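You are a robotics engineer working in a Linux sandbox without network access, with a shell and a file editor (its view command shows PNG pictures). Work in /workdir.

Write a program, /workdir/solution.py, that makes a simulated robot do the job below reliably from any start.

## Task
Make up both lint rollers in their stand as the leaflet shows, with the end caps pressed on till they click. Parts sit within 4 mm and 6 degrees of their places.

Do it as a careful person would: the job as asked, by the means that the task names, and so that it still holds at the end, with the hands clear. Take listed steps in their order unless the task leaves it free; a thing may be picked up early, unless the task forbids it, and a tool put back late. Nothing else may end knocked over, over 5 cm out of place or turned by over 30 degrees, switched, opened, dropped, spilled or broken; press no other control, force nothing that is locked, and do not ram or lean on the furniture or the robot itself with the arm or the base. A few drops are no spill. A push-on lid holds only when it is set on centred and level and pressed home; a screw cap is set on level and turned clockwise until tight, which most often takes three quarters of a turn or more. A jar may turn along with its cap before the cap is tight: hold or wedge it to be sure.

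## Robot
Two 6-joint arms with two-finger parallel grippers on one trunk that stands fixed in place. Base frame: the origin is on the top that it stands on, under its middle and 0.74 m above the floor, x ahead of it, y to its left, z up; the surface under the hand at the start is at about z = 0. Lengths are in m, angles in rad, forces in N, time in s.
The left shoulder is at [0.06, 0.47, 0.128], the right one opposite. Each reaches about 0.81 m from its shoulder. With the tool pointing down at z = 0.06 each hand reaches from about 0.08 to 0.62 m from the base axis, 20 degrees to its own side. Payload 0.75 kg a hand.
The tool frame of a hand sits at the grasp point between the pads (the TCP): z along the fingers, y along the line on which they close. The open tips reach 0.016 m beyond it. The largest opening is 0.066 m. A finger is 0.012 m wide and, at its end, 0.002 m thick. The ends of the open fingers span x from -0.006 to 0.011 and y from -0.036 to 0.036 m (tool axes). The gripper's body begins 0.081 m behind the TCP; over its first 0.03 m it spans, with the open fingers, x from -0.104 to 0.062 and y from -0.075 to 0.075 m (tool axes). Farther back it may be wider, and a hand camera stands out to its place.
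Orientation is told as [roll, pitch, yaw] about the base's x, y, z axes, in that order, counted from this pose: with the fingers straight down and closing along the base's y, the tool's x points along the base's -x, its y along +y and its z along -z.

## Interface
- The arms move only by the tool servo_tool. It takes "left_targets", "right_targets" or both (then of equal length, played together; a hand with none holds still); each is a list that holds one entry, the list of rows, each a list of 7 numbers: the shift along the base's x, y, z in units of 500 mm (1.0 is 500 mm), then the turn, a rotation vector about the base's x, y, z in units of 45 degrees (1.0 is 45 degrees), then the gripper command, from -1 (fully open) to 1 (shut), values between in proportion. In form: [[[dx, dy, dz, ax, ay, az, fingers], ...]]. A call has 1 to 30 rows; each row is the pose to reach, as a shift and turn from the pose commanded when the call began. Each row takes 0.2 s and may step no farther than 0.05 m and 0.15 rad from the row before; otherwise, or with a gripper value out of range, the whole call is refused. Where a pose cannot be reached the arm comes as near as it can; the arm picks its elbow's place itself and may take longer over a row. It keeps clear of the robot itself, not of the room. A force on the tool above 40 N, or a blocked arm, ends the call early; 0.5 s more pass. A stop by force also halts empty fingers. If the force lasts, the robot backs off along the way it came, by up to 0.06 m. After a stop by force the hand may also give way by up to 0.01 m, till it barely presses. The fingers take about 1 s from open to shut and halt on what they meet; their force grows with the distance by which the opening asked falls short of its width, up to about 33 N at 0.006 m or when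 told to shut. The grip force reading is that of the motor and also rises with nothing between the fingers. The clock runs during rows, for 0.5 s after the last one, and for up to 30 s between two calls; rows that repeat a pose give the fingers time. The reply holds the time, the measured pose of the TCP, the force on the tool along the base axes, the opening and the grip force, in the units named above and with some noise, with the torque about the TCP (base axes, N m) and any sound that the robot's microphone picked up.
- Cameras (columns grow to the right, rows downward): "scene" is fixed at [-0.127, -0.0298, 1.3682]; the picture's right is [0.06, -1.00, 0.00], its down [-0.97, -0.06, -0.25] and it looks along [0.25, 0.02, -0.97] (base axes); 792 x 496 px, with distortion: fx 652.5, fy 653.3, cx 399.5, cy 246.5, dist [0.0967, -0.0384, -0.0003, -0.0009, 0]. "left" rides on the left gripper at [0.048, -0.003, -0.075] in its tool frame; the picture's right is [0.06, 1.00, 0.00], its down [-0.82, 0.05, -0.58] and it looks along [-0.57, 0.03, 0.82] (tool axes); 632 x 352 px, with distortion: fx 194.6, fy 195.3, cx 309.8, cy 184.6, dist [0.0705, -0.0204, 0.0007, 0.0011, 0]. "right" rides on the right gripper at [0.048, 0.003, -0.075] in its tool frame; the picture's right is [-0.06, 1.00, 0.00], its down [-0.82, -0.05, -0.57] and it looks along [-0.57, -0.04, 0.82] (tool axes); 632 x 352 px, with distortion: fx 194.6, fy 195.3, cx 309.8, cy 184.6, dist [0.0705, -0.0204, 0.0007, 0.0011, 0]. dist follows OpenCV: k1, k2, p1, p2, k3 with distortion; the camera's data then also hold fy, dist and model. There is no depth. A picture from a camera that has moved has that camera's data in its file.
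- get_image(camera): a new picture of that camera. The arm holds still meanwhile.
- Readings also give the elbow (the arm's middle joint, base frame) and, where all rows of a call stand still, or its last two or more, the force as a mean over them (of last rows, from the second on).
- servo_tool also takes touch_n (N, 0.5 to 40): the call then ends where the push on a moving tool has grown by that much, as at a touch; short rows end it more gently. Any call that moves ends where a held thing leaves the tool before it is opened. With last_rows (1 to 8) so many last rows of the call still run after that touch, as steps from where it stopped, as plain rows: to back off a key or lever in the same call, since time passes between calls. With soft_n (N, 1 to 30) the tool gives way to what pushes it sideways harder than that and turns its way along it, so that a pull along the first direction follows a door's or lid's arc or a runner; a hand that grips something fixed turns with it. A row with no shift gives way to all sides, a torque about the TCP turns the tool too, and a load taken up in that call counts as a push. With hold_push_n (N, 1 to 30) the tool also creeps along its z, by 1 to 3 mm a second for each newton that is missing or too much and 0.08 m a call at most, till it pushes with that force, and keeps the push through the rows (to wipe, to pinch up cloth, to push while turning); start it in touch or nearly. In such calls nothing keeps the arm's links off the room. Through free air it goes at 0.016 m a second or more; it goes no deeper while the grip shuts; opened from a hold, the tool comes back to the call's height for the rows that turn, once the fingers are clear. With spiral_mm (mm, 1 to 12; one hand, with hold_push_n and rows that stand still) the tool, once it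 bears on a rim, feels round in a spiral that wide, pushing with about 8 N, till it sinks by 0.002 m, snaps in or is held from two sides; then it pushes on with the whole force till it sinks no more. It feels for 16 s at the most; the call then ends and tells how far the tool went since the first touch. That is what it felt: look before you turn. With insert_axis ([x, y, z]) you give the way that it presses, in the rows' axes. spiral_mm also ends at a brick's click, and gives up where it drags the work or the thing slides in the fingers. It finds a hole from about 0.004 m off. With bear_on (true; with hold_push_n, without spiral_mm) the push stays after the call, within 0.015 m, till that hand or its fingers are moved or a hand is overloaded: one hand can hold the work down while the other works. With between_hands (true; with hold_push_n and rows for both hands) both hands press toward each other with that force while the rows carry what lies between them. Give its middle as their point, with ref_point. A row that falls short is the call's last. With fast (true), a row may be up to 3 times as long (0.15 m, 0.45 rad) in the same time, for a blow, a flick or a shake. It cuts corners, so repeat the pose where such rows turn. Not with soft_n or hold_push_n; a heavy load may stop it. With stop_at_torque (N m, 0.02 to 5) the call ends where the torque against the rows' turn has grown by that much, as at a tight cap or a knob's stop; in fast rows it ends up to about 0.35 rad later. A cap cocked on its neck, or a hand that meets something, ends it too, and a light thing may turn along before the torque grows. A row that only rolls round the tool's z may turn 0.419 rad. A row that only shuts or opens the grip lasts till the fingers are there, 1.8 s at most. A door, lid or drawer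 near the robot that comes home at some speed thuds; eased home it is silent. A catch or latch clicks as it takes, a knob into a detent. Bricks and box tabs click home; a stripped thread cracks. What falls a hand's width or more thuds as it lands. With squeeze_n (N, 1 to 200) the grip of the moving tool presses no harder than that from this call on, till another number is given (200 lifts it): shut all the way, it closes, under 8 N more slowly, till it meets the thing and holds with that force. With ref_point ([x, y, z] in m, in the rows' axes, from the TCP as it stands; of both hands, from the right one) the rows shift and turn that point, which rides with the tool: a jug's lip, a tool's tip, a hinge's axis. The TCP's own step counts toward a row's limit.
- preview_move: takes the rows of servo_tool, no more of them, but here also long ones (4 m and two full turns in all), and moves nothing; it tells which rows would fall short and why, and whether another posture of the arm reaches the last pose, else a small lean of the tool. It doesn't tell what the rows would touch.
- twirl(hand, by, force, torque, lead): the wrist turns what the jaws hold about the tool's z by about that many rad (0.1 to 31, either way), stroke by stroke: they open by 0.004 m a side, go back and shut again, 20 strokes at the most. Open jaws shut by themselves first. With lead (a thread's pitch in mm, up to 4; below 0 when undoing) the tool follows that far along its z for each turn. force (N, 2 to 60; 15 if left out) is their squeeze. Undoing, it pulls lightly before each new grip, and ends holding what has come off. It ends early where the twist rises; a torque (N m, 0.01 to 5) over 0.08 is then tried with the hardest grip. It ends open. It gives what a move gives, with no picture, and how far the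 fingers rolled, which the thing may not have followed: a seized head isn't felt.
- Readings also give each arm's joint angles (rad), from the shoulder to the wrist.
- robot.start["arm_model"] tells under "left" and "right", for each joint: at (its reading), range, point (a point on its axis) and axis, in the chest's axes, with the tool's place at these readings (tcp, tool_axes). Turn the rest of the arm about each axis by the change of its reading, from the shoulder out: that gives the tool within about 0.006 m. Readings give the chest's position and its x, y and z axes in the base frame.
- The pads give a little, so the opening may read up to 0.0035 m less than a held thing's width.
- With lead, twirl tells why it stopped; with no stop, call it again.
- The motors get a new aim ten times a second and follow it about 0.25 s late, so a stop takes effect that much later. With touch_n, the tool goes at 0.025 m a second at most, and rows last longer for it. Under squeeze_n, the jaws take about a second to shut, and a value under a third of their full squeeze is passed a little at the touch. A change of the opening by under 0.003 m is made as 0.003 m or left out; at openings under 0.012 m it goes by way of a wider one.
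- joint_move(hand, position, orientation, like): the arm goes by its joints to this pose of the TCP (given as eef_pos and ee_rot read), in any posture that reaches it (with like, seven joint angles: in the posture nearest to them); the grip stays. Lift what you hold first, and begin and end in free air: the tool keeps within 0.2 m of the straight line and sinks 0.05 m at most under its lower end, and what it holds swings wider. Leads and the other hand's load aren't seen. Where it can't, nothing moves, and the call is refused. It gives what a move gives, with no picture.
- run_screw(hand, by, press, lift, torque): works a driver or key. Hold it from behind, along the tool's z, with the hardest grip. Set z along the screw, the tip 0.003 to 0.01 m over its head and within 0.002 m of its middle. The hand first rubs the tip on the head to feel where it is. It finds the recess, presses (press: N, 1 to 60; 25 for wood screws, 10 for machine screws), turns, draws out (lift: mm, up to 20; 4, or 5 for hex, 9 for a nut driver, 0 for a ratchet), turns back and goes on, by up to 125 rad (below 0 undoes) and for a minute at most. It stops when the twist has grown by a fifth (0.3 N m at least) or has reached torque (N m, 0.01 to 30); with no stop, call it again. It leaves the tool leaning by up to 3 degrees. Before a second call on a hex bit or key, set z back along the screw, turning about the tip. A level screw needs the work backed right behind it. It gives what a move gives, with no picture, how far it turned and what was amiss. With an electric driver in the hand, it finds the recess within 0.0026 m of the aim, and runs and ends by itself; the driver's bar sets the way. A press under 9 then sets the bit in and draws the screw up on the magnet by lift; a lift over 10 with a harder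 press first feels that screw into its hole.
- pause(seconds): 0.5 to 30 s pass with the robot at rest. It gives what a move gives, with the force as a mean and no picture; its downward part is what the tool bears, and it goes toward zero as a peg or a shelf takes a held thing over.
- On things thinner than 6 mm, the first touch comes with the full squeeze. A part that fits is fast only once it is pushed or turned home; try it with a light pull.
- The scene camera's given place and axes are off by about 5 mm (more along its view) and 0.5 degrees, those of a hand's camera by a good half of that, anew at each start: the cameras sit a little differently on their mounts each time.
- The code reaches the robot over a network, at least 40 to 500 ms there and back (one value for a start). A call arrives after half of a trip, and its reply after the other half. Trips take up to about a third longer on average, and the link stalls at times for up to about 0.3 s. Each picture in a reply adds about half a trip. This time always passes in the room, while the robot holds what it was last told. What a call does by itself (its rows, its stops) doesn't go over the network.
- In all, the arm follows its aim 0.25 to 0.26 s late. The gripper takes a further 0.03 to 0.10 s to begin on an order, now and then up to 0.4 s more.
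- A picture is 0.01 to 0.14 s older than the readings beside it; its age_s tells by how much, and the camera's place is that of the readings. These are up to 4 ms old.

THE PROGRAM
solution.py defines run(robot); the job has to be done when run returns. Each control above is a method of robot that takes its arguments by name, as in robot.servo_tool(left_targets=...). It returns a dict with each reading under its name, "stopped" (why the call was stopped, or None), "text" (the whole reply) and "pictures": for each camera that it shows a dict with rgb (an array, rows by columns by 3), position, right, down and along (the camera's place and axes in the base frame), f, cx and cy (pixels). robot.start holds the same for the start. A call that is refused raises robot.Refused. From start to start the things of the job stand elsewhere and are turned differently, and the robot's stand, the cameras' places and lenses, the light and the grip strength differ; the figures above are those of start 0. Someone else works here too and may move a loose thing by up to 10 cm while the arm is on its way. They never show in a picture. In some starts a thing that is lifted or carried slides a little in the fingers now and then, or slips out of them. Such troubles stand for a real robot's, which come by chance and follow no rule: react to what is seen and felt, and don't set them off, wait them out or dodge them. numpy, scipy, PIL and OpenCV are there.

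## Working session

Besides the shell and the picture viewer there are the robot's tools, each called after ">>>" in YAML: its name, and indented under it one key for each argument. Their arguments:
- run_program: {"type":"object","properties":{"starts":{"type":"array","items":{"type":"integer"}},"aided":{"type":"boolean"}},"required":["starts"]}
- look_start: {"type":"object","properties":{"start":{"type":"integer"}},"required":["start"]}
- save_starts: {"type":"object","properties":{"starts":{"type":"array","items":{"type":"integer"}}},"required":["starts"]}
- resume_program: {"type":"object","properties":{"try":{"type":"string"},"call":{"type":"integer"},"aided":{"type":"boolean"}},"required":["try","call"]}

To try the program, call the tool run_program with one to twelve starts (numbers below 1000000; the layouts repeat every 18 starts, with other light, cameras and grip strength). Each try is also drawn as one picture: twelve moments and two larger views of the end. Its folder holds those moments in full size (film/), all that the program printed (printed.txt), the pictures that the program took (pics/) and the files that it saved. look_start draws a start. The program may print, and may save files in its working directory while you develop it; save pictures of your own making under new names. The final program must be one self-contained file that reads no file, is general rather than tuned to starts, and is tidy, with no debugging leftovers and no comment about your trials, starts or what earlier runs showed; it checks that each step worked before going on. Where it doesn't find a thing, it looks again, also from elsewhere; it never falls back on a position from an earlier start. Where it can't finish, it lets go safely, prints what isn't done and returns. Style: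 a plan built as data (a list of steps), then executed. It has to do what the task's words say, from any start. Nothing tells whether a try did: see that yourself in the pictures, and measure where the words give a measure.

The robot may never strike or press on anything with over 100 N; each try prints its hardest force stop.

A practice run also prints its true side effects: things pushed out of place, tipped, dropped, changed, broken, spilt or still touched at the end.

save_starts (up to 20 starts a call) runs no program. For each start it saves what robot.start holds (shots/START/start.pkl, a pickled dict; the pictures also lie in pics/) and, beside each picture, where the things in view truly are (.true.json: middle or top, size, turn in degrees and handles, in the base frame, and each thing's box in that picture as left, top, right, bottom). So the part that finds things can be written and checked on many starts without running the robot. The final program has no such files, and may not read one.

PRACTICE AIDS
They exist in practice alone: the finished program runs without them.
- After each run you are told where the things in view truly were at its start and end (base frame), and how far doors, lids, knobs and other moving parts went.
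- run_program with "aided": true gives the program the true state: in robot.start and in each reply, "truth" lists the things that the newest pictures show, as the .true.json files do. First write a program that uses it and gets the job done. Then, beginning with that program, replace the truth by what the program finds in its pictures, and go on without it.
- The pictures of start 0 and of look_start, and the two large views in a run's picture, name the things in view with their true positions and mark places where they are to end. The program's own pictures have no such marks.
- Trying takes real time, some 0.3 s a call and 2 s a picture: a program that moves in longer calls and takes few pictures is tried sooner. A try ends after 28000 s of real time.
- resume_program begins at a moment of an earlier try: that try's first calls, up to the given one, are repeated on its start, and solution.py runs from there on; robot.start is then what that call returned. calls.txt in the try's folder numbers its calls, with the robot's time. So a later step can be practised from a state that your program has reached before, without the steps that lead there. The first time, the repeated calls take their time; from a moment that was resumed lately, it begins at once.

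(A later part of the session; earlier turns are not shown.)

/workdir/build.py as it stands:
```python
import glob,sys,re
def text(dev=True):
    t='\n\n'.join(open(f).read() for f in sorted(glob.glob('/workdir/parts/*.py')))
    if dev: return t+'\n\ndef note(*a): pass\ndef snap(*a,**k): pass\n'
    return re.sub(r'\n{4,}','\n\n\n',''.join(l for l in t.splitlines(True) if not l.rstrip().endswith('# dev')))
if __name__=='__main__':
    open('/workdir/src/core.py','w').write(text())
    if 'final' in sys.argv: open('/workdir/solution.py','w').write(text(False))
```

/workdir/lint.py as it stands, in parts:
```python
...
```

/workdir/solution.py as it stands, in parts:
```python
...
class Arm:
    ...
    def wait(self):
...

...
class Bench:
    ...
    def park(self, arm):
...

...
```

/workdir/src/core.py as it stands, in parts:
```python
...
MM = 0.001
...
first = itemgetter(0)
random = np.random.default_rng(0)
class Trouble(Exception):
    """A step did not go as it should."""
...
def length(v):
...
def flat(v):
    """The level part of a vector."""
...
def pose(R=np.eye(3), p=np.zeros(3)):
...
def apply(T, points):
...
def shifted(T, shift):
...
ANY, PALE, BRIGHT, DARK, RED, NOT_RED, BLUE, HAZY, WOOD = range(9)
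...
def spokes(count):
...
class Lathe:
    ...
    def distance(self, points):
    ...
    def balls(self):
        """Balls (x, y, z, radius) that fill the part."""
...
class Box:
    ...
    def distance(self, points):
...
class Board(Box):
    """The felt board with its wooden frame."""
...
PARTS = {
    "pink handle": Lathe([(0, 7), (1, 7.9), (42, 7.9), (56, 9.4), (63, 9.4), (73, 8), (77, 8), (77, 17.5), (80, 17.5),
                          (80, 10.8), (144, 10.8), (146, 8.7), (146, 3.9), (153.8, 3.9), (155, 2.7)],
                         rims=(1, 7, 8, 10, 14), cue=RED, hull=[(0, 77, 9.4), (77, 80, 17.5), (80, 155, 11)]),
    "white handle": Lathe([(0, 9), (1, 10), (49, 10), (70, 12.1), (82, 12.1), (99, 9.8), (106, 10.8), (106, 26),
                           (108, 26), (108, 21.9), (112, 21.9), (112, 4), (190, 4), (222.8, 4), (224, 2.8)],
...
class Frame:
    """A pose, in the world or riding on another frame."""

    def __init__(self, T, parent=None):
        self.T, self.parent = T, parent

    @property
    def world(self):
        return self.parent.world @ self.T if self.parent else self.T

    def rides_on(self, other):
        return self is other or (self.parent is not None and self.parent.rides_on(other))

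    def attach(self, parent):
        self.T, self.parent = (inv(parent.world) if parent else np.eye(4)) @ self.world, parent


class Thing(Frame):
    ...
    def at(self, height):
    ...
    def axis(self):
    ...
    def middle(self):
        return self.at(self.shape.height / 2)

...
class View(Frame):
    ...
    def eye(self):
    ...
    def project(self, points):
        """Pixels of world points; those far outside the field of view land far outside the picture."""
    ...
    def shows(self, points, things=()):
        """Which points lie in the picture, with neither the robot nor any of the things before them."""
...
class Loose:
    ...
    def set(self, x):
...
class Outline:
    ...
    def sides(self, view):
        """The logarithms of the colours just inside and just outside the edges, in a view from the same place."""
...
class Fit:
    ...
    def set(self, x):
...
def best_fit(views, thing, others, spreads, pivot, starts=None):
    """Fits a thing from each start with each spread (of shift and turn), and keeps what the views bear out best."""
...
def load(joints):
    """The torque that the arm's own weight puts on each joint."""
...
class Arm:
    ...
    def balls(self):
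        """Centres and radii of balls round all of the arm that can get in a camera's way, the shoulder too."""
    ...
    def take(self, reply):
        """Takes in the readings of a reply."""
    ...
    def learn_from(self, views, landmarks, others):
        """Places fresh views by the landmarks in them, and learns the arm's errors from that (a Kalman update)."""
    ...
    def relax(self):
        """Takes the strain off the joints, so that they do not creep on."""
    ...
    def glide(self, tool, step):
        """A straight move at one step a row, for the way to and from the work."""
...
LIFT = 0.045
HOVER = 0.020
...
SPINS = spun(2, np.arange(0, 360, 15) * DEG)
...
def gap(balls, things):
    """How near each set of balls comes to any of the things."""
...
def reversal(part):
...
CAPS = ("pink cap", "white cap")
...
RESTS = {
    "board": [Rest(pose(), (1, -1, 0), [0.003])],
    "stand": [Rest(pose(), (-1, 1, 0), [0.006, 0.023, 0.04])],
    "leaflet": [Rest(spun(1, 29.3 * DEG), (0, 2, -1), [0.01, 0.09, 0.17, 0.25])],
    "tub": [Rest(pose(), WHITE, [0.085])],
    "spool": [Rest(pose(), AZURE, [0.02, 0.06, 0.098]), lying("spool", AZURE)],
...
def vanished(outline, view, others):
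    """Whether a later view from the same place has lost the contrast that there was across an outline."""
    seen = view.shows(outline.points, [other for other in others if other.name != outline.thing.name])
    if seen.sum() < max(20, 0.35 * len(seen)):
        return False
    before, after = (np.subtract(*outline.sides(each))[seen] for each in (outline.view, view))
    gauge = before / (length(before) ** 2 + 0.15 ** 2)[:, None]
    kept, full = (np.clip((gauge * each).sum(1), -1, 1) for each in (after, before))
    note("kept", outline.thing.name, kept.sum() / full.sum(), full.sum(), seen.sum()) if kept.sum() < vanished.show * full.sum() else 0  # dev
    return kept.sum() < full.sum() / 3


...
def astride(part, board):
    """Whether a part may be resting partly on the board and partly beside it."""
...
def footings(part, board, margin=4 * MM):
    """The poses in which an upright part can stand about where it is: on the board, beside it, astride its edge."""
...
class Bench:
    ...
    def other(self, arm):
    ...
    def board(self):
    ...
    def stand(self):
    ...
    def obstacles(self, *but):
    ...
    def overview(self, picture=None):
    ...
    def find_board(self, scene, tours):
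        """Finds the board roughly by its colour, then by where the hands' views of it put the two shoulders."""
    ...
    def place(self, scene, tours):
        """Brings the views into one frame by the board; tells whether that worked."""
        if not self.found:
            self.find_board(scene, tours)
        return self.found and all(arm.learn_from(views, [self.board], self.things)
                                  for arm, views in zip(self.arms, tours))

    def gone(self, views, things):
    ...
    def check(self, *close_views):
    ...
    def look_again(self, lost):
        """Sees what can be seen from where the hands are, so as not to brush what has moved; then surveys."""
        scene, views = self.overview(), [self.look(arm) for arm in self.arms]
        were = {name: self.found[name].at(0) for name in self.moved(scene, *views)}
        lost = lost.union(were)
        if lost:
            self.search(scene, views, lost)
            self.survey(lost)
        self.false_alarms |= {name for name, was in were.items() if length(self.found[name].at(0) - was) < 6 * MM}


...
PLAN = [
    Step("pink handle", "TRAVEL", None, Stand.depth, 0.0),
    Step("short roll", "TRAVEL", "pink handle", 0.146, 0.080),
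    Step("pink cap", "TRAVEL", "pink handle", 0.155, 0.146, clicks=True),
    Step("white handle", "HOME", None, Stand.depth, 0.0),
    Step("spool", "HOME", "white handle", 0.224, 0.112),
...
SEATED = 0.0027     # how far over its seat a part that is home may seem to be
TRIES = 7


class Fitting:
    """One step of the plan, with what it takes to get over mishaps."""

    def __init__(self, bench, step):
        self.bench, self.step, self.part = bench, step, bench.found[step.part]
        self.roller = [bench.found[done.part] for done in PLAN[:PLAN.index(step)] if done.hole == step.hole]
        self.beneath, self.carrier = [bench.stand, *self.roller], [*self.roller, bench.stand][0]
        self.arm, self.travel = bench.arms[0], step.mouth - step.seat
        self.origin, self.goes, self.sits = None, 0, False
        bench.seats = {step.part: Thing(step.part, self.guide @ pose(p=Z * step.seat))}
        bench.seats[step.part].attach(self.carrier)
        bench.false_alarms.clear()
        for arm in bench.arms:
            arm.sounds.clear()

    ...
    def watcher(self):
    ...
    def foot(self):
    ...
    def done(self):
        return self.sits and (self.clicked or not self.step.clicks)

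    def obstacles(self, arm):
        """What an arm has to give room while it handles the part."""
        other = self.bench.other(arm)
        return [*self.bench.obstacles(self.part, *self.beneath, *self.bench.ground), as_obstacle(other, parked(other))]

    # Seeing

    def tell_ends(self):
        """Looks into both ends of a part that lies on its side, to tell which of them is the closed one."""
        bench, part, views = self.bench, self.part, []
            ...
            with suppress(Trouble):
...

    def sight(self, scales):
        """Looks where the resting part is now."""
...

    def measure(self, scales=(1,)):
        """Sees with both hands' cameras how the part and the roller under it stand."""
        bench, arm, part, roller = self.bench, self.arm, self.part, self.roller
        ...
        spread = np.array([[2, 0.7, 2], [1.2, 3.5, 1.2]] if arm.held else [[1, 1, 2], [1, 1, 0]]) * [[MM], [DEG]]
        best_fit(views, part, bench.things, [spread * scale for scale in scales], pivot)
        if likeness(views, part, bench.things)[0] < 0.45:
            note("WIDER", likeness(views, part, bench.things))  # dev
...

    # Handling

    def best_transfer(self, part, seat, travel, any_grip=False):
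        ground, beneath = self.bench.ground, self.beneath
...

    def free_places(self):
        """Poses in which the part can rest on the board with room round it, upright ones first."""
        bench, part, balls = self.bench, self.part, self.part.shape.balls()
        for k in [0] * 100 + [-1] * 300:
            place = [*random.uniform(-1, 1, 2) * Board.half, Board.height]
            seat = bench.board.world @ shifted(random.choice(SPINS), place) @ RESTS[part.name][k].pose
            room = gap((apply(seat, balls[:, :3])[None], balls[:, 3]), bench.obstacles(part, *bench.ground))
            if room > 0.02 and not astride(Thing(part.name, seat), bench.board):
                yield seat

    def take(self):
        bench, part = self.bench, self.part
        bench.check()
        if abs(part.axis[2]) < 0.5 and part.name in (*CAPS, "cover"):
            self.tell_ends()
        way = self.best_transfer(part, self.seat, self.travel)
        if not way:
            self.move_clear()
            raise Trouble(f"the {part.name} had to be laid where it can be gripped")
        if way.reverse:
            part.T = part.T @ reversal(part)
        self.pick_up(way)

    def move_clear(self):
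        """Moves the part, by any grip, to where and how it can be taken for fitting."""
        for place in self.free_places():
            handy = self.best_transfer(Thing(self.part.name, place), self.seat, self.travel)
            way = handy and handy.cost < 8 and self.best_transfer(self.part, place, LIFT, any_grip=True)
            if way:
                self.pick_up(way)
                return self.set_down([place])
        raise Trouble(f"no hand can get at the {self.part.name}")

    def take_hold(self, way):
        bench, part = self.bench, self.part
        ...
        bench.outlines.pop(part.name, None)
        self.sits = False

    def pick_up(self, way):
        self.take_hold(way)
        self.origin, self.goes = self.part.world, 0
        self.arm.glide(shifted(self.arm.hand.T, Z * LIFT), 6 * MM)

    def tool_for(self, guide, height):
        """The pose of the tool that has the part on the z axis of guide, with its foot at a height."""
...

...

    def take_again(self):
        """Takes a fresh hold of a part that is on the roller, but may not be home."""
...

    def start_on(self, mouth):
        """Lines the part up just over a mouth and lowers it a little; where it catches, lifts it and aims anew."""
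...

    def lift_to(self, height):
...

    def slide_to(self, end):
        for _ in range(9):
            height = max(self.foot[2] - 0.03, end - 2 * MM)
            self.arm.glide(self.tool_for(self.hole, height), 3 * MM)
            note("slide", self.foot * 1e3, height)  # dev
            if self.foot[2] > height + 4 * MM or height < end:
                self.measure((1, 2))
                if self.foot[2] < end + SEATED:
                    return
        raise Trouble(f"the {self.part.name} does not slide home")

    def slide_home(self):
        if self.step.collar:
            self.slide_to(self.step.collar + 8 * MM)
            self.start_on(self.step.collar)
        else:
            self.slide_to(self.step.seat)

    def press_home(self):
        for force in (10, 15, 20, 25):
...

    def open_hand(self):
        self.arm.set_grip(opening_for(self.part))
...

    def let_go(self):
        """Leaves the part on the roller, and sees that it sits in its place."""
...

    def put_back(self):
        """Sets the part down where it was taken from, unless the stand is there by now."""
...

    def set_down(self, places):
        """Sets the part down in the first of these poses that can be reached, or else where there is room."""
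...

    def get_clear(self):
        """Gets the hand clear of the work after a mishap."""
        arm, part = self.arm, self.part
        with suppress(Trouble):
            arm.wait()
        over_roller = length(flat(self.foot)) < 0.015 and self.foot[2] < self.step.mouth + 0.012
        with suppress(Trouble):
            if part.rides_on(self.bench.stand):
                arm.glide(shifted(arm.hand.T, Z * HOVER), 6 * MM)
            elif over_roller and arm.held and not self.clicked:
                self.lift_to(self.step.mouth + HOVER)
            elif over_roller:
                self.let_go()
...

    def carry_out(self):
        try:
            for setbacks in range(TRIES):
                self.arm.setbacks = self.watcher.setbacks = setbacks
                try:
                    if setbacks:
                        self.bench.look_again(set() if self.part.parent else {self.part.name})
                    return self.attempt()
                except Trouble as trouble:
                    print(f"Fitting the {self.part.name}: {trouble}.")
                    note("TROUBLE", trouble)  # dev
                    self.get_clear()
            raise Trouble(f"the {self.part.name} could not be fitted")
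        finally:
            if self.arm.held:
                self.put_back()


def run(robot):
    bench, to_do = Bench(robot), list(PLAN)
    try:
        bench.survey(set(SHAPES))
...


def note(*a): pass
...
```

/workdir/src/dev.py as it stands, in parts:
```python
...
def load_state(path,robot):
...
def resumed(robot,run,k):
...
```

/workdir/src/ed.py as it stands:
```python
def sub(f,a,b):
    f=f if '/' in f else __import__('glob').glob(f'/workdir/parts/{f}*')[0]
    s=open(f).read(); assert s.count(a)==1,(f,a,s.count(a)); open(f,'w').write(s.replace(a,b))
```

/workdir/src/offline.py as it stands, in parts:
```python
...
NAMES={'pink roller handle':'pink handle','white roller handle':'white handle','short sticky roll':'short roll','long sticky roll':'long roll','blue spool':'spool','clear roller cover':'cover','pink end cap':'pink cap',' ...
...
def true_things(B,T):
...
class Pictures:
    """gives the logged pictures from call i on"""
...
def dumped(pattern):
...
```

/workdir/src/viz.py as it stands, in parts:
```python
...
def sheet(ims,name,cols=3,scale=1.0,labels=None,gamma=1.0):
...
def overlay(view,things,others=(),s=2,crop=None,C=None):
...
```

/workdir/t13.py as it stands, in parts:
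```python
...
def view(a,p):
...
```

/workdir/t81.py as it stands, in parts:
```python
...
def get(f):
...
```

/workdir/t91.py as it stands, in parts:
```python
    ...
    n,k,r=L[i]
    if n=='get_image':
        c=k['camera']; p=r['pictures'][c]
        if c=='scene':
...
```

```bash
cd /workdir && export OMP_NUM_THREADS=1 OPENBLAS_NUM_THREADS=1 && ls /tmp/first | tr '\n' ' ' | cut -c1-900; cat > t94.py <<'E'
# can a part be taken wherever it may have been put within 10 cm?
from t81 import *
import time,collections
FILES={}
for f in sorted(glob.glob('/tmp/first/*.pkl')): FILES[int(f[-7:-4])%18]=f
def cases(lay,count,names):
    B,V,T=get(FILES[lay]); rng=np.random.default_rng(lay); B.seats={}; B.false_alarms=set()
    if len(B.found)<12: B.found={**true_things(B,T),**B.found}
    for step in PLAN:
        F=Fitting(B,step); part=F.part; T0=part.T; balls=part.shape.balls(); k=0
        while k<count and step.part in names:
            d=rng.uniform(.02,.1)*spokes(360)[rng.integers(360)]
            part.T=shifted(T0,d)
            if part.axis[2]>.8: part.T=footings(part,B.board,0)[0]
            else: part.T=shifted(part.T,Z*(part.shape.radius+.008*(B.board.distance(flat(part.middle))<.02)-part.middle[2]))
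            room=gap((apply(part.T,balls[:,:3])[None],balls[:,3]),B.obstacles(part,*B.ground))[0]
            if room<.005: continue
            k+=1; yield B,F,room
        part.T=F.seat; part.attach(F.carrier)
def one(lay):
    out=[]
    for B,F,room in cases(lay,int(sys.argv[1]),sys.argv[2].split(',')):
        part=F.part; res='ok'
        if not F.best_transfer(part,F.seat,F.travel):
            place=next(F.free_places()); res='none'
            if any(F.best_transfer(part,next(F.free_places()),LIFT,True) for _ in range(2)): res='anygrip'
            else:
                near=sorted([t for t in B.loose if t.name in PARTS and t is not part],key=lambda t:t.distance(part.middle))
                Ts=[t.T for t in near]
                for i,t in enumerate(near[:3]):
                    t.T=shifted(t.T,-Z)
                    if F.best_transfer(part,F.seat,F.travel): res=f'neighbour{i}'; break
                for t,T in zip(near,Ts): t.T=T
            ob=sorted(B.obstacles(part,*B.ground),key=lambda t:t.distance(part.middle))[:3]
            print(lay,part.name,res,part.middle*1e3,round(room*1e3),[(t.name,int(t.distance(part.middle)*1e3)) for t in ob],flush=True)
        out.append((part.name,res))
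    return out
if __name__=='__main__':
    t=time.time()
    with Pool(2) as p: R=sum(p.map(one,sorted(FILES),1),[])
    print(sorted(collections.Counter(R).items()),time.time()-t)
E
timeout 560 python3 t94.py 8 "pink cap,white cap,short roll,long roll,spool,cover"
```

```text
100.pkl 101.pkl 102.pkl 103.pkl 104.pkl 105.pkl 106.pkl 107.pkl 108.pkl 109.pkl 110.pkl 111.pkl 112.pkl 113.pkl 114.pkl 115.pkl 116.pkl 117.pkl 118.pkl 119.pkl 120.pkl 121.pkl 122.pkl 123.pkl 124.pkl 125.pkl 126.pkl 127.pkl 128.pkl 130.pkl 131.pkl 132.pkl 133.pkl 134.pkl 135.pkl 136.pkl 143.pkl 144.pkl 145.pkl 146.pkl 147.pkl 148.pkl 149.pkl 150.pkl 151.pkl 152.pkl 153.pkl 154.pkl 155.pkl 156.pkl 157.pkl 158.pkl 159.pkl 160.pkl 161.pkl 162.pkl 163.pkl 164.pkl 165.pkl 200.pkl 201.pkl 202.pkl 203.pkl 204.pkl 205.pkl 206.pkl 207.pkl 208.pkl 209.pkl 210.pkl 211.pkl 212.pkl 213.pkl 214.pkl 215.pkl 
3 pink cap neighbour0 [ 477.8 -356.2    8. ] 37 [('tub', 53), ('cover', 83), ('tub', 92)]
5 pink cap neighbour0 [102.1 -90.    8. ] 9 [('spool', 24), ('foot', 83), ('mast', 106)]
7 short roll none [ 533.3 -331.3   16.1] 11 [('tub', 28), ('tub', 72), ('wall', 205)]
7 short roll none [ 597.3 -342.7   16.1] 8 [('tub', 39), ('tub', 78), ('wall', 141)]
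12 pink cap neighbour0 [ 436.7 -365.7    8. ] 18 [('cover', 34), ('tub', 39), ('tub', 84)]
13 white cap anygrip [  93.2  337.6    8. ] 5 [('turret', 24), ('rest', 163), ('bound', 242)]
[(('cover', 'ok'), 144), (('long roll', 'ok'), 144), (('pink cap', 'neighbour0'), 3), (('pink cap', 'ok'), 141), (('short roll', 'none'), 2), (('short roll', 'ok'), 142), (('spool', 'ok'), 144), (('white cap', 'anygrip'), 1), (('white cap', 'ok'), 143)] 266.3829047679901
```

```bash
cd /workdir && mkdir -p old && cp -r parts old/parts_v3 && cat > /tmp/refactor.py <<'E'
import re,sys
sys.path.insert(0,'/workdir/src')
from ed import sub
s=open('/workdir/parts/80_work.py').read()
head=s[:s.index('class Fitting:')]
body=s[s.index('class Fitting:'):s.index('def run(robot)')]
tail=s[s.index('def run(robot)'):]
body=body.replace('    # Seeing\n\n','').replace('    # Handling\n\n','')
M={}
for m in re.finditer(r'((?:    @property\n)?    def (\w+)\(.*?)(?=\n    @property\n|\n    def |\n\n\Z)',body,re.S): M[m[2]]=m[1].rstrip('\n')+'\n'
def rep(name,a,b):
    assert M[name].count(a)==1,(name,a); M[name]=M[name].replace(a,b)
def join(*names): return '\n'.join(M.get(n,n) for n in names)
rep('take_hold','        self.sits = False\n','')
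rep('pick_up','self.origin, self.goes = self.part.world, 0','self.origin = self.part.world')
rep('take_again','        self.take_hold(way)\n','        self.take_hold(way)\n        self.sits = False\n')
M['free_places']='''    def free_places(self):
        """Poses in which the part can rest on the board with room round it; upright and roomy ones come first."""
        bench, part, balls = self.bench, self.part, self.part.shape.balls()
        for k, least in [(0, 0.07)] * 60 + [(0, 0.02)] * 60 + [(-1, 0.05)] * 100 + [(-1, 0.02)] * 200:
            place = [*random.uniform(-1, 1, 2) * Board.half, Board.height]
            seat = bench.board.world @ shifted(random.choice(SPINS), place) @ RESTS[part.name][k].pose
            room = gap((apply(seat, balls[:, :3])[None], balls[:, 3]), bench.obstacles(part, *bench.ground))
            if room > least and not astride(Thing(part.name, seat), bench.board):
                yield seat
'''
M['size_up']='''    def size_up(self):
        self.bench.check()
        if abs(self.part.axis[2]) < 0.5 and self.part.name in (*CAPS, "cover"):
            self.tell_ends()
'''
M['movable']='''    @property
    def movable(self):
        return self.best_transfer(self.part, self.part.world, LIFT, any_grip=True) is not None
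'''
M['take']='''    def take(self):
        part = self.part
        self.size_up()
        way = self.best_transfer(part, self.seat, self.travel)
        if not way:
            raise Trouble(self.make_room())
        if way.reverse:
            part.T = part.T @ reversal(part)
        self.goes, self.sits = 0, False
        self.pick_up(way)

    def make_room(self):
        """Moves a part that cannot be taken for fitting, or else has its nearest neighbour moved; tells what it did."""
        if self.movable:
            self.move_clear()
            return f"the {self.part.name} had to be laid where it can be gripped"
        later = [Clearing(self.bench, step, self.part.middle) for step in PLAN[PLAN.index(self.step) + 1:]]
        for clearing in sorted(later, key=lambda each: each.part.distance(each.spot)):
            if clearing.in_the_way and clearing.movable:
                self.errands.append(clearing)
                return f"the {clearing.part.name} is in the way"
        return f"no hand can get at the {self.part.name}"
'''
rep('measure','def measure(self, scales=(1,)):\n        """Sees with both hands\' cameras how the part and the roller under it stand."""',
 'def measure(self, scales=(1,), slip=0):\n        """Sees with both hands\' cameras how the part and the roller under it stand. The part may have been pushed up\n        between the fingers by as much as slip."""')
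rep('measure','        best_fit(views, part, bench.things, [spread * scale for scale in scales], pivot)\n',
 '        starts = [part.T @ pose(p=Z * rise) for rise in np.arange(0, slip + MM, 4 * MM)]\n        best_fit(views, part, bench.things, [spread * scale for scale in scales], pivot, starts)\n')
M['slide_to']='''    def slide_to(self, end):
        """Lowers the part in stages. Where the hand is held back, the part has caught on an edge and is aimed anew."""
        for _ in range(12):
            height = max(self.foot[2] - STAGE, end - 2 * MM)
            self.arm.glide(self.tool_for(self.hole, height), 3 * MM)
            note("slide", self.foot * 1e3, height)  # dev
            caught = self.foot[2] > max(height, end) + 4 * MM
            if caught:
                self.arm.relax()
            if caught or height < end:
                self.measure((1, 2), STAGE * caught)
                if self.foot[2] < end + SEATED:
                    return
            if caught:
                note("LEDGE")  # dev
                self.start_on(self.foot[2])
        raise Trouble(f"the {self.part.name} does not slide home")
'''
handling='''class Handling:
    """Work on the part of one step, with what it takes to get over mishaps."""

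'''+join('''    def __init__(self, bench, step):
        self.bench, self.step, self.part = bench, step, bench.found[step.part]
        earlier = [bench.found[each.part] for each in PLAN[:PLAN.index(step)] if each.hole == step.hole]
        self.roller = [part for part in earlier if part.parent]
        self.beneath = [bench.stand, *self.roller]
        self.arm, self.travel = bench.arms[0], step.mouth - step.seat
        self.origin, self.errands = None, []
''','watcher','hole','seat','movable','obstacles','tell_ends','size_up','sight','best_transfer','free_places','move_clear','take_hold','pick_up','tool_for','open_hand','put_back','set_down',
'''    def get_clear(self):
        """Gets the hand clear of the work after a mishap."""
        if not self.arm.held and self.part.distance(self.arm.hand.T[:3, 3]) < 0.02:
            self.open_hand()
''','''    def carry_out(self):
        try:
            for setbacks in range(TRIES):
                while self.errands:
                    self.errands.pop().carry_out()
                self.arm.setbacks = self.watcher.setbacks = setbacks
                try:
                    if setbacks:
                        self.bench.look_again(set() if self.part.parent else {self.part.name})
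                    return self.attempt()
                except Trouble as trouble:
                    print(f"With the {self.part.name}: {trouble}.")
                    note("TROUBLE", trouble)  # dev
                for remedy in (self.arm.wait, self.get_clear):
                    with suppress(Trouble):
                        remedy()
            raise Trouble(f"the {self.part.name} could not be got into place")
        finally:
            if self.arm.held is self.part:
                self.put_back()
''')
clearing='''class Clearing(Handling):
    """Moves the part of a later step away from a spot."""

    def __init__(self, bench, step, spot):
        super().__init__(bench, step)
        self.spot = spot

    @property
    def in_the_way(self):
        return self.part.distance(self.spot) < HAND_ROOM

    def free_places(self):
        return [place for place in super().free_places()
                if Thing(self.part.name, place).distance(self.spot) > HAND_ROOM + 0.02]

    def attempt(self):
        if self.arm.held:
            self.set_down([])
        elif self.in_the_way:
            self.size_up()
            self.move_clear()
            self.sight((1, 3))
'''
fitting='''class Fitting(Handling):
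    """Carries out one step of the plan."""

'''+join('''    def __init__(self, bench, step):
        super().__init__(bench, step)
        self.carrier, self.goes, self.sits = [*self.roller, bench.stand][0], 0, False
        bench.seats = {step.part: Thing(step.part, self.guide @ pose(p=Z * step.seat))}
        bench.seats[step.part].attach(self.carrier)
        bench.false_alarms.clear()
        for arm in bench.arms:
            arm.sounds.clear()
''','guide','foot','clicked','done','measure','take','watch','bring','take_again','start_on','lift_to','slide_to','slide_home','press_home','let_go','attempt',
'''    def get_clear(self):
        arm = self.arm
        over_roller = length(flat(self.foot)) < 0.015 and self.foot[2] < self.step.mouth + 0.012
        if self.part.rides_on(self.bench.stand):
            arm.glide(shifted(arm.hand.T, Z * HOVER), 6 * MM)
        elif over_roller and arm.held and not self.clicked:
            self.lift_to(self.step.mouth + HOVER)
        elif over_roller:
            self.let_go()
        else:
            super().get_clear()
''')
head=head.replace('TRIES = 7\n','STAGE = 0.02        # how far a part is slid on at a time\nHAND_ROOM = 0.13    # how far from a part another one may keep the hands off\nTRIES = 7\n')
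open('/workdir/parts/80_work.py','w').write(head+handling+'\n\n'+clearing+'\n\n'+fitting+'\n\n'+tail)
sub('75','''        """Brings the views into one frame by the board; tells whether that worked."""
        if not self.found:
            self.find_board(scene, tours)
        return self.found and all(arm.learn_from(views, [self.board], self.things)
                                  for arm, views in zip(self.arms, tours))
''','''        """Brings the views into one frame by the board, and tells whether that worked: at first for both arms, later
        for either."""
        if not self.found:
            self.find_board(scene, tours)
        enough = any if self.outlines else all
        return self.found and enough([arm.learn_from(views, [self.board], self.things)
                                      for arm, views in zip(self.arms, tours)])
''')
sub('75','were = {name: self.found[name].at(0) for','were = {name: self.found[name].middle for')
sub('75','length(self.found[name].at(0) - was) < 6 * MM}','length(self.found[name].middle - was) < 6 * MM}')
sub('30','return self.at(self.shape.height / 2)','return apply(self.world, self.shape.corners.mean(0))')
E
python3 /tmp/refactor.py && python3 build.py && python3 lint.py src/core.py; grep -n "\.middle" parts/*.py | grep -v "part.middle\|thing.middle" ; diff <(grep -o "def [a-z_]*" old/parts_v3/80_work.py | sort) <(grep -o "def [a-z_]*" parts/80_work.py | sort)
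```

```text
undefined set()
unused {'coarse', 'run', 'hue', '_'}
parts/75_bench.py:223:        were = {name: self.found[name].middle for name in self.moved(scene, *views)}
parts/75_bench.py:228:        self.false_alarms |= {name for name, was in were.items() if length(self.found[name].middle - was) < 6 * MM}
1a2,4
> def __init__
> def __init__
> def attempt
9a13,14
> def free_places
> def get_clear
12a18
> def in_the_way
14a21
> def make_room
15a23
> def movable
25a34
> def size_up
```

```bash
cd /workdir && export OMP_NUM_THREADS=1 OPENBLAS_NUM_THREADS=1 && cat > t95.py <<'E'
# collects the contrasts across the outlines in later scene pictures: unmoved things, removed parts, shifted outlines
from t81 import *
def one(run):
    out=[]; R=Pictures(run,0); L=R.L
    fs=sorted(glob.glob(f'runs/{run}/state_*.pkl')); ns=[int(f.split('_')[-2]) for f in fs]+[len(L)]
    first_outlines=None
    for f,n,m in zip(fs,ns,ns[1:]):
        B=dev.load_state(f,R); k=int(f[-5])
        if not B.outlines: return out
        first_outlines=first_outlines or B.outlines
        for i in range(n+1,m):
            name,kw,r=L[i]
            if name=='pause': break
            if name=='get_image':
                if kw['camera']!='scene': continue
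                p=r['pictures']['scene']; v=B.overview({**p,'rgb':cv2.imdecode(p['rgb'],1)})
                tr={NAMES.get(e['name']):e for e in r.get('truth') or []}
                for nm,o in {**first_outlines,**B.outlines}.items():
                    if nm==PLAN[k].part: continue
                    seen=v.shows(o.points,[t for t in B.things if t.name!=nm])
                    if seen.sum()<10: continue
                    gone=nm not in B.outlines or (nm in PARTS and nm in tr and length(flat(B.found[nm].middle-tr[nm]['centre']))>.015)
                    b,a=(np.subtract(*o.sides(e)) for e in (o.view,v))
                    out.append((run,i,nm,'gone' if gone else 'same',seen,o.cue,b,a))
                    if not gone:
                        o2=copy(o); o2.pixels=v.project(o.points+spokes(36)[i%36]*.03)
                        out.append((run,i,nm,'shift',seen,o.cue,b,np.subtract(*o2.sides(v))))
            else:
                for a in B.arms:
                    with suppress(Trouble): a.take(r)
    return out
if __name__=='__main__':
    runs=[f.split('/')[1] for f in sorted(glob.glob('runs/02[167]_*/log.pkl')+glob.glob('runs/034*/log.pkl')+glob.glob('runs/031_start20*/log.pkl'))]
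    with Pool(2) as p: D=sum(p.map(one,runs,1),[])
    pickle.dump(D,open('/tmp/kept.pkl','wb')); print(len(runs),len(D))
E
time timeout 560 python3 t95.py
```

```text
35 15870
real	0m29.203s
user	0m51.444s
sys	0m3.732s
```

```bash
cd /workdir && export OMP_NUM_THREADS=1 OPENBLAS_NUM_THREADS=1 && cat > t96.py <<'E'
from t81 import *
import collections
np.set_printoptions(precision=2)
D=pickle.load(open('/tmp/kept.pkl','rb'))
def kept(d,holes,grey,eps):
    run,i,nm,lab,seen,cue,b,a=d
    use=(cue!=DARK)|(nm!='stand')|holes
    seen=seen&use
    if seen.sum()<max(20,.35*use.sum()): return np.nan
    b,a=(x[seen]-grey*x[seen].mean(1,keepdims=True) for x in (b,a))
    g=b/(length(b)**2+eps**2)[:,None]
    k,f=(np.clip((g*e).sum(1),-1,1) for e in (a,b)); return k.sum()/f.sum()
for nm in ['stand','tub','cover','pink cap','white cap','long roll','short roll','spool','white handle','leaflet']:
    print(nm)
    for var in [(True,0,.15),(False,0,.15),(False,.6,.1),(False,.8,.08),(False,1,.06)][nm!='stand':]:
        s='   %-22s'%(var,)
        for lab in ('same','gone','shift'):
            sel=[d for d in D if d[2]==nm and d[3]==lab]
            v=np.array([kept(d,*var) for d in sel]); ok=np.isfinite(v)
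            if ok.any(): s+=f" | {lab} n={ok.sum()} alarm={np.mean(v[ok]<1/3):.3f}"+(f" low {np.percentile(v[ok],[0,1,5])} {sorted({d[0][-3:] for d,x in zip(sel,v) if x<1/3})}" if lab=='same' else '')
        print(s)
E
python3 t96.py
```

```text
stand
   (True, 0, 0.15)        | same n=838 alarm=0.001 low [ 0.32  0.44  0.53] ['230'] | shift n=838 alarm=0.995
   (False, 0, 0.15)       | same n=853 alarm=0.000 low [ 0.39  0.58  0.69] [] | shift n=853 alarm=0.953
   (False, 0.6, 0.1)      | same n=853 alarm=0.000 low [ 0.59  0.67  0.76] [] | shift n=853 alarm=0.948
   (False, 0.8, 0.08)     | same n=853 alarm=0.000 low [ 0.63  0.72  0.78] [] | shift n=853 alarm=0.943
   (False, 1, 0.06)       | same n=853 alarm=0.000 low [ 0.73  0.79  0.85] [] | shift n=853 alarm=0.853
tub
   (False, 0, 0.15)       | same n=908 alarm=0.000 low [ 0.39  0.63  0.82] [] | shift n=908 alarm=0.817
   (False, 0.6, 0.1)      | same n=908 alarm=0.000 low [ 0.5   0.76  0.9 ] [] | shift n=908 alarm=0.787
   (False, 0.8, 0.08)     | same n=908 alarm=0.000 low [ 0.6   0.84  0.94] [] | shift n=908 alarm=0.769
   (False, 1, 0.06)       | same n=908 alarm=0.000 low [ 0.77  0.87  0.96] [] | shift n=908 alarm=0.653
cover
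   (False, 0, 0.15)       | same n=524 alarm=0.000 low [ 0.58  0.59  0.78] [] | gone n=72 alarm=0.000 | shift n=524 alarm=0.958
   (False, 0.6, 0.1)      | same n=524 alarm=0.000 low [ 0.7   0.74  0.84] [] | gone n=72 alarm=0.000 | shift n=524 alarm=0.937
   (False, 0.8, 0.08)     | same n=524 alarm=0.000 low [ 0.8   0.83  0.9 ] [] | gone n=72 alarm=0.000 | shift n=524 alarm=0.927
   (False, 1, 0.06)       | same n=524 alarm=0.000 low [ 0.82  0.91  0.94] [] | gone n=72 alarm=0.000 | shift n=524 alarm=0.895
pink cap
   (False, 0, 0.15)       | same n=158 alarm=0.000 low [ 0.73  0.74  0.83] [] | gone n=441 alarm=0.973 | shift n=158 alarm=1.000
   (False, 0.6, 0.1)      | same n=158 alarm=0.000 low [ 0.75  0.79  0.89] [] | gone n=441 alarm=0.973 | shift n=158 alarm=1.000
   (False, 0.8, 0.08)     | same n=158 alarm=0.000 low [ 0.7   0.83  0.94] [] | gone n=441 alarm=0.973 | shift n=158 alarm=1.000
   (False, 1, 0.06)       | same n=158 alarm=0.000 low [ 0.54  0.78  0.88] [] | gone n=441 alarm=0.968 | shift n=158 alarm=0.994
white cap
   (False, 0, 0.15)       | same n=605 alarm=0.000 low [ 0.71  0.89  0.92] [] | gone n=235 alarm=0.515 | shift n=605 alarm=1.000
   (False, 0.6, 0.1)      | same n=605 alarm=0.000 low [ 0.74  0.9   0.93] [] | gone n=235 alarm=0.515 | shift n=605 alarm=1.000
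   (False, 0.8, 0.08)     | same n=605 alarm=0.000 low [ 0.8   0.9   0.94] [] | gone n=235 alarm=0.515 | shift n=605 alarm=1.000
   (False, 1, 0.06)       | same n=605 alarm=0.000 low [ 0.84  0.91  0.94] [] | gone n=235 alarm=0.387 | shift n=605 alarm=0.901
long roll
   (False, 0, 0.15)       | same n=501 alarm=0.000 low [ 0.49  0.73  0.78] [] | gone n=316 alarm=0.693 | shift n=501 alarm=0.978
   (False, 0.6, 0.1)      | same n=501 alarm=0.000 low [ 0.49  0.75  0.84] [] | gone n=316 alarm=0.693 | shift n=501 alarm=0.980
   (False, 0.8, 0.08)     | same n=501 alarm=0.000 low [ 0.47  0.8   0.87] [] | gone n=316 alarm=0.693 | shift n=501 alarm=0.978
   (False, 1, 0.06)       | same n=501 alarm=0.004 low [-0.21  0.76  0.91] ['132'] | gone n=316 alarm=0.690 | shift n=501 alarm=0.972
short roll
   (False, 0, 0.15)       | same n=71 alarm=0.000 low [ 0.59  0.64  0.77] [] | gone n=450 alarm=0.976 | shift n=71 alarm=1.000
   (False, 0.6, 0.1)      | same n=71 alarm=0.000 low [ 0.71  0.75  0.87] [] | gone n=450 alarm=0.976 | shift n=71 alarm=1.000
   (False, 0.8, 0.08)     | same n=71 alarm=0.000 low [ 0.81  0.84  0.93] [] | gone n=450 alarm=0.973 | shift n=71 alarm=1.000
   (False, 1, 0.06)       | same n=71 alarm=0.000 low [ 0.92  0.93  0.95] [] | gone n=450 alarm=0.916 | shift n=71 alarm=1.000
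spool
   (False, 0, 0.15)       | same n=313 alarm=0.000 low [ 0.51  0.58  0.83] [] | gone n=370 alarm=0.759 | shift n=313 alarm=0.930
   (False, 0.6, 0.1)      | same n=313 alarm=0.000 low [ 0.56  0.82  0.92] [] | gone n=370 alarm=0.759 | shift n=313 alarm=0.895
   (False, 0.8, 0.08)     | same n=313 alarm=0.000 low [ 0.46  0.92  0.95] [] | gone n=370 alarm=0.759 | shift n=313 alarm=0.879
   (False, 1, 0.06)       | same n=313 alarm=0.000 low [ 0.38  0.91  0.94] [] | gone n=370 alarm=0.759 | shift n=313 alarm=0.872
white handle
   (False, 0, 0.15)       | same n=264 alarm=0.000 low [ 0.62  0.7   0.91] [] | gone n=492 alarm=0.909 | shift n=264 alarm=0.913
   (False, 0.6, 0.1)      | same n=264 alarm=0.000 low [ 0.75  0.81  0.95] [] | gone n=492 alarm=0.907 | shift n=264 alarm=0.920
   (False, 0.8, 0.08)     | same n=264 alarm=0.000 low [ 0.86  0.89  0.97] [] | gone n=492 alarm=0.907 | shift n=264 alarm=0.939
   (False, 1, 0.06)       | same n=264 alarm=0.000 low [ 0.95  0.97  0.98] [] | gone n=492 alarm=0.868 | shift n=264 alarm=0.932
leaflet
   (False, 0, 0.15)       | same n=1296 alarm=0.000 low [ 0.73  0.87  0.92] [] | shift n=1296 alarm=0.792
   (False, 0.6, 0.1)      | same n=1296 alarm=0.000 low [ 0.74  0.88  0.93] [] | shift n=1296 alarm=0.801
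   (False, 0.8, 0.08)     | same n=1296 alarm=0.000 low [ 0.79  0.9   0.95] [] | shift n=1296 alarm=0.807
   (False, 1, 0.06)       | same n=1296 alarm=0.000 low [ 0.87  0.92  0.97] [] | shift n=1296 alarm=0.772
```

```bash
cd /workdir && export OMP_NUM_THREADS=1 OPENBLAS_NUM_THREADS=1 && python3 - <<'E'
import sys; sys.path.insert(0,'src')
from ed import sub
sub('70','''    """Whether a later view from the same place has lost the contrast that there was across an outline."""
    seen = view.shows(outline.points, [other for other in others if other.name != outline.thing.name])
    if seen.sum() < max(20, 0.35 * len(seen)):
        return False
    before, after = (np.subtract(*outline.sides(each))[seen] for each in (outline.view, view))
    gauge = before / (length(before) ** 2 + 0.15 ** 2)[:, None]
''','''    """Whether a later view from the same place has lost the contrast that there was across an outline. Brightness
    counts for little, as shadows come and go, and the stand's holes for nothing, as they get filled."""
    lasting = (outline.cue != DARK) | (outline.thing.name != "stand")
    seen = lasting & view.shows(outline.points, [other for other in others if other.name != outline.thing.name])
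    if seen.sum() < max(20, 0.35 * lasting.sum()):
        return False
    before, after = (np.subtract(*outline.sides(each))[seen] @ (np.eye(3) - 0.8 / 3) for each in (outline.view, view))
    gauge = before / (length(before) ** 2 + 0.08 ** 2)[:, None]
''')
E
python3 build.py; ls runs/034_start232/dump | grep cover; cat > t97.py <<'E'
from t81 import *
import json, viz
def pic(n):
    f=f'runs/033_start232/pics/{n}.png'; p=json.load(open(f[:-3]+'json')); p['rgb']=cv2.imread(f)[...,::-1].copy(); return p
(tag,F,a,R),=dumped('034_start232/419_*')
B=F.bench; Q=[]; B.picture=lambda c: pic(f'{Q.pop(0)}_{c}')
core.note=lambda *a: print(*[np.round(x,2) if isinstance(x,float) else x for x in a]) if a[0] in('measure','WIDER') else 0
ims=[]
for n,slip in ((428,0),(433,0),(436,0),(439,.02),(442,.028),(446,.028),(449,.028),(452,.028)):
    Q[:]=n,n+1
    V=F.measure((1,2),slip); ims.append(viz.overlay(V[0],[F.part,*F.roller],B.things,s=2)[::-1,::-1][:,480:880])
viz.sheet(ims,'a',4,.9,gamma=.8)
E
python3 t97.py | cut -c1-250
```

```text
389_sight_cover.pkl
391_sight_cover.pkl
406_measure_cover.pkl
416_measure_cover.pkl
419_measure_cover.pkl
425_measure_cover.pkl
434_measure_cover.pkl
438_measure_cover.pkl
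441_measure_cover.pkl
445_measure_cover.pkl
WIDER (0.21752841869893624, 310)
measure cover foot [-19.2   6.7 245.4] tilt [ 2.7  0.9] change [ 23.   -5.8   6.8  67.1 -56.1 -89.3] like 0.26 0.1 0.13 0.45 0.16 0.21 [[0.15, 113.0], [0.36, 144.0]] handle [ 1.1 -0.8  0. ] [ 0.4  2.4]
WIDER (0.263109449404441, 305)
measure cover foot [  0.5  -0.3 232.9] tilt [-0.1 -0.1] change [ 2.5 -4.8 16.9  1.  -5.7 -5.3] like 0.46 0.55 0.65 0.75 0.67 0.71 [[0.35, 159.0], [0.47, 159.0]] handle [ 1.2 -0.1  0. ] [-0.1  0.2]
measure cover foot [   1.7    1.9  225.1] tilt [ 0.2  0.1] change [-0.1  0.5 -0.9 -3.5  4.4  4.5] like 0.46 0.66 0.66 0.58 0.65 0.69 [[0.41, 148.0], [0.43, 161.0]] handle [ 1.2 -0.1  0. ] [-0.1  0. ]
measure cover foot [   0.4    1.6  207.8] tilt [-2.6 -0.5] change [ 0.4 -0.6  0.6  4.1 -1.2 -5.2] like 0.48 0.66 0.63 0.7 0.48 0.71 [[0.4, 174.0], [0.48, 138.0]] handle [ 1.2  0.1  0. ] [-0.2 -0.6]
measure cover foot [ -0.    1.5 206.8] tilt [-2.8 -1. ] change [-14.    1.  -11.9  10.6   4.  -13.2] like 0.48 0.7 0.68 0.72 0.47 0.64 [[0.41, 178.0], [0.48, 171.0]] handle [ 1.   0.1  0. ] [ 0.3 -0.8]
measure cover foot [   0.1    1.5  206.7] tilt [-3.  -0.7] change [-13.2   1.9 -10.6   6.6  14.7  -8.2] like 0.47 0.67 0.68 0.71 0.4 0.65 [[0.41, 186.0], [0.44, 160.0]] handle [ 1.   0.2  0. ] [ 0.3 -1.1]
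measure cover foot [   0.3    1.9  206.4] tilt [-2.5 -0.6] change [-14.2   2.9 -11.4  -1.6  10.3   2.4] like 0.49 0.7 0.65 0.69 0.36 0.55 [[0.41, 188.0], [0.5, 135.0]] handle [ 1.1  0.2  0. ] [-0.1 -1.3]
measure cover foot [ -0.    2.4 207.8] tilt [-0.3  0.1] change [-16.3   3.5 -14.8  -9.4  34.5  14.4] like 0.49 0.71 0.67 0.16 0.47 0.55 [[0.42, 187.0], [0.54, 95.0]] handle [ 0.9 -0.1  0. ] [ 0.3 -0.5]
```

View /workdir/pics/a.png

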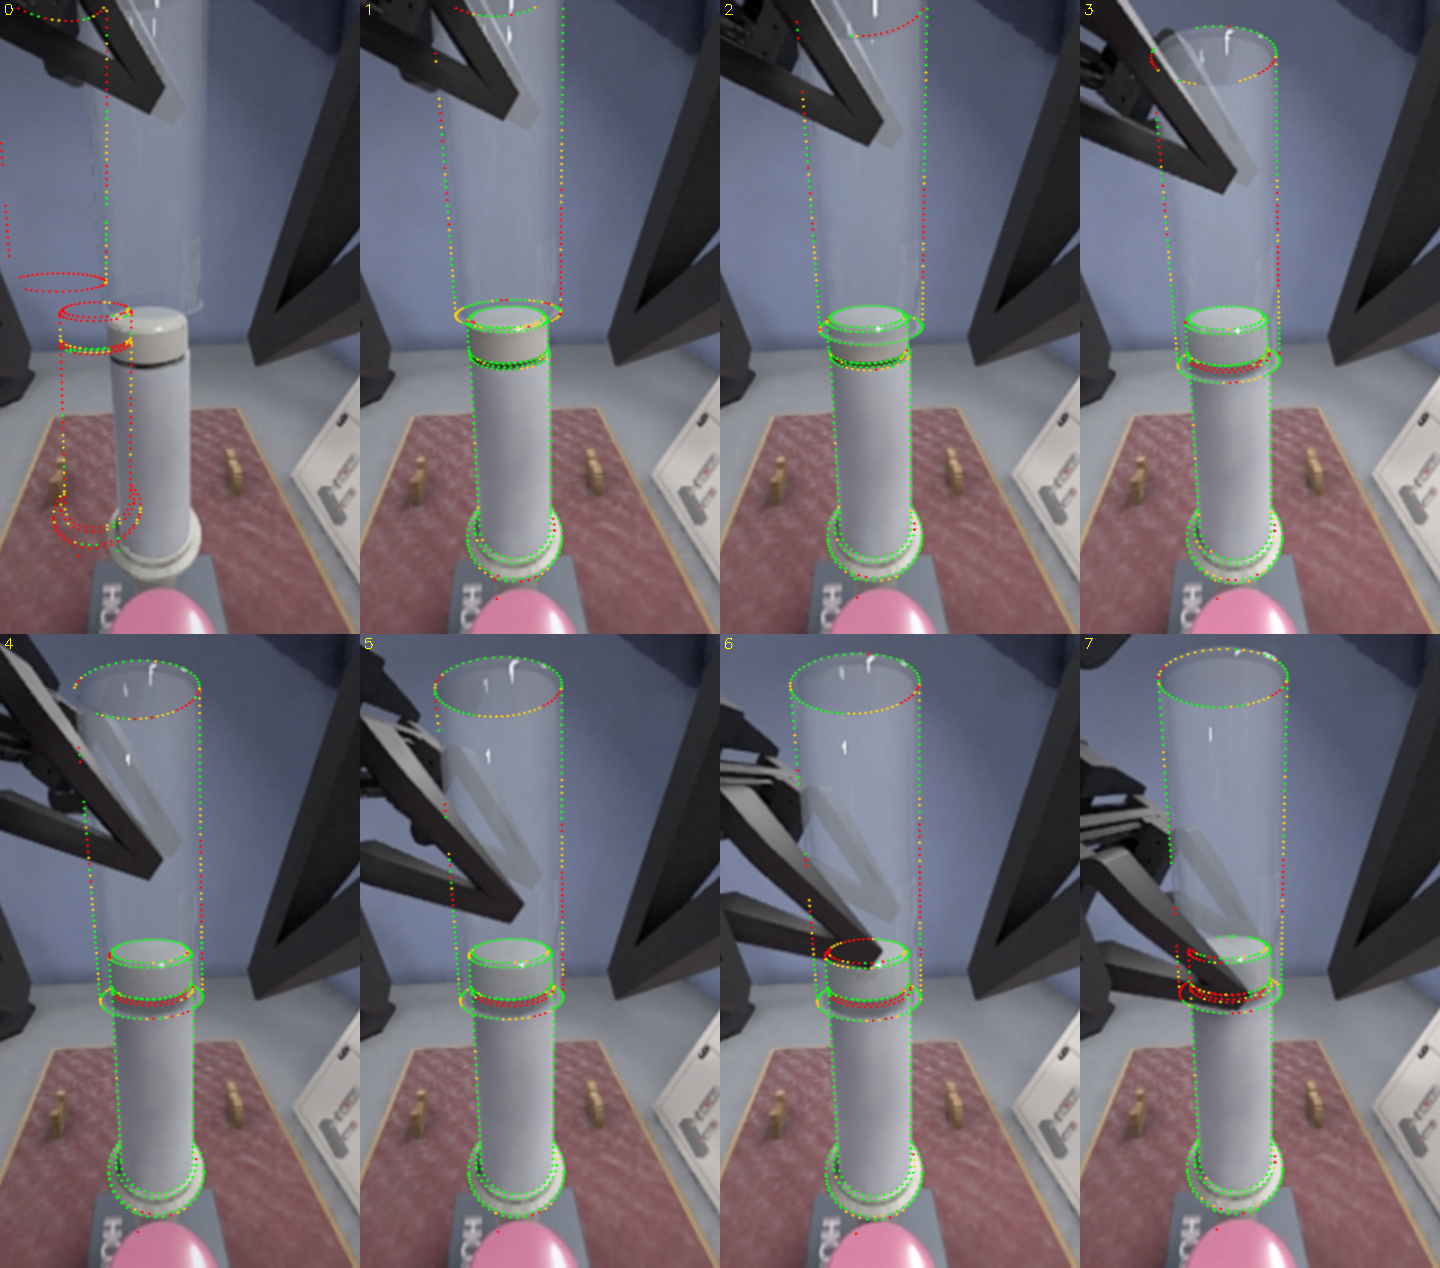

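```bash
cd /workdir; grep pause runs/033_start228/calls.txt | head -3; cat > stub_resume.py <<'E'
import sys,traceback; sys.path.insert(0,'/workdir/src')
import dev, core
def run(robot):
    B=dev.resumed(robot,'034_start228',2)
    try:
        for a in B.arms: a.aim=None; a.wait(); a.grip=a.opening if a.opening<.064 else core.WIDEST
        B.look_again({'pink cap'})
        for step in core.PLAN[2:]: core.Fitting(B,step).carry_out()
        for a in B.arms: B.park(a)
        print('done')
    except Exception: print(traceback.format_exc()[-900:])
E
cp stub_resume.py solution.py
```

```text
159 256.5 s pause
204 349.7 s pause
244 439.0 s pause
```

>>> resume_program:
  try: "033_start228"
  call: 204
  aided: true

```text
start 228: the program ran to its end; ended at 1038 s after 435 calls; force stops 0; side effects: none; picture: runs/035_start228/film.png
truly, at the start (base frame, m): pink roller handle middle [0.313, -0.181, 0.03], turned -90.0 degrees; short sticky roll middle [0.188, -0.191, 0.04], turned 103.0 degrees; white roller handle middle [0.317, 0.219, 0.037], turned -90.0 degrees; blue spool middle [0.278, 0.361, 0.059], turned -147.0 degrees; long sticky roll middle [0.326, 0.283, 0.058], turned -99.0 degrees; clear roller cover middle [0.442, -0.313, 0.073], turned 28.0 degrees; pink end cap middle [0.359, -0.368, 0.008], turned -35.0 degrees; white end cap middle [0.188, 0.051, 0.016], turned -59.0 degrees; roller stand middle [0.315, 0.018, 0.031], turned -90.0 degrees; red felt board middle [0.315, 0.018, 0.019], turned -90.0 degrees; lint roller leaflet middle [0.585, 0.018, 0.133], turned -90.0 degrees; pink t-shirt middle [0.384, -0.506, 0.041], its own corners (two of the hem, then the upper outer ends) [[0.465, -0.51, 0.006], [0.379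, -0.529, 0.006], [0.364, -0.424, 0.015], [0.442, -0.565, 0.01]], the middle of its top edge [0.289, -0.453, 0.006], 16% lying open; small washing tub middle [0.39, -0.502, 0.045], turned 90.0 degrees
truly, at the end (base frame, m): pink roller handle middle [0.315, -0.027, 0.094], turned -84.0 degrees; short sticky roll middle [0.315, -0.027, 0.128], turned 136.0 degrees; white roller handle middle [0.315, 0.059, 0.128], turned -130.0 degrees; blue spool middle [0.314, 0.059, 0.179], turned -86.0 degrees; long sticky roll middle [0.314, 0.059, 0.178], turned 177.0 degrees; clear roller cover middle [0.315, 0.059, 0.188], turned 162.0 degrees; pink end cap middle [0.315, -0.027, 0.17], turned 128.0 degrees; white end cap middle [0.315, 0.059, 0.239], turned -73.0 degrees; pink t-shirt middle [0.384, -0.506, 0.041], its own corners (two of the hem, then the upper outer ends) [[0.465, -0.51, 0.006], [0.379, -0.529, 0.006], [0.364, -0.424, 0.015], [0.442, -0.565, 0.01]], the middle of its top edge [0.289, -0.453, 0.006], 16% lying open; small washing tub middle [0.39, -0.502, 0.045], turned 90.0 degrees; roller stand middle [0.315, 0.018, 0.031], turned -90.0 degrees; lint roller leaflet middle [0.585, 0.018, 0.133], turned -90.0 degrees; red felt board middle [0.315, 0.018, 0.019], turned -90.0 degrees
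With the pink cap: the cover is in the way.
done
```

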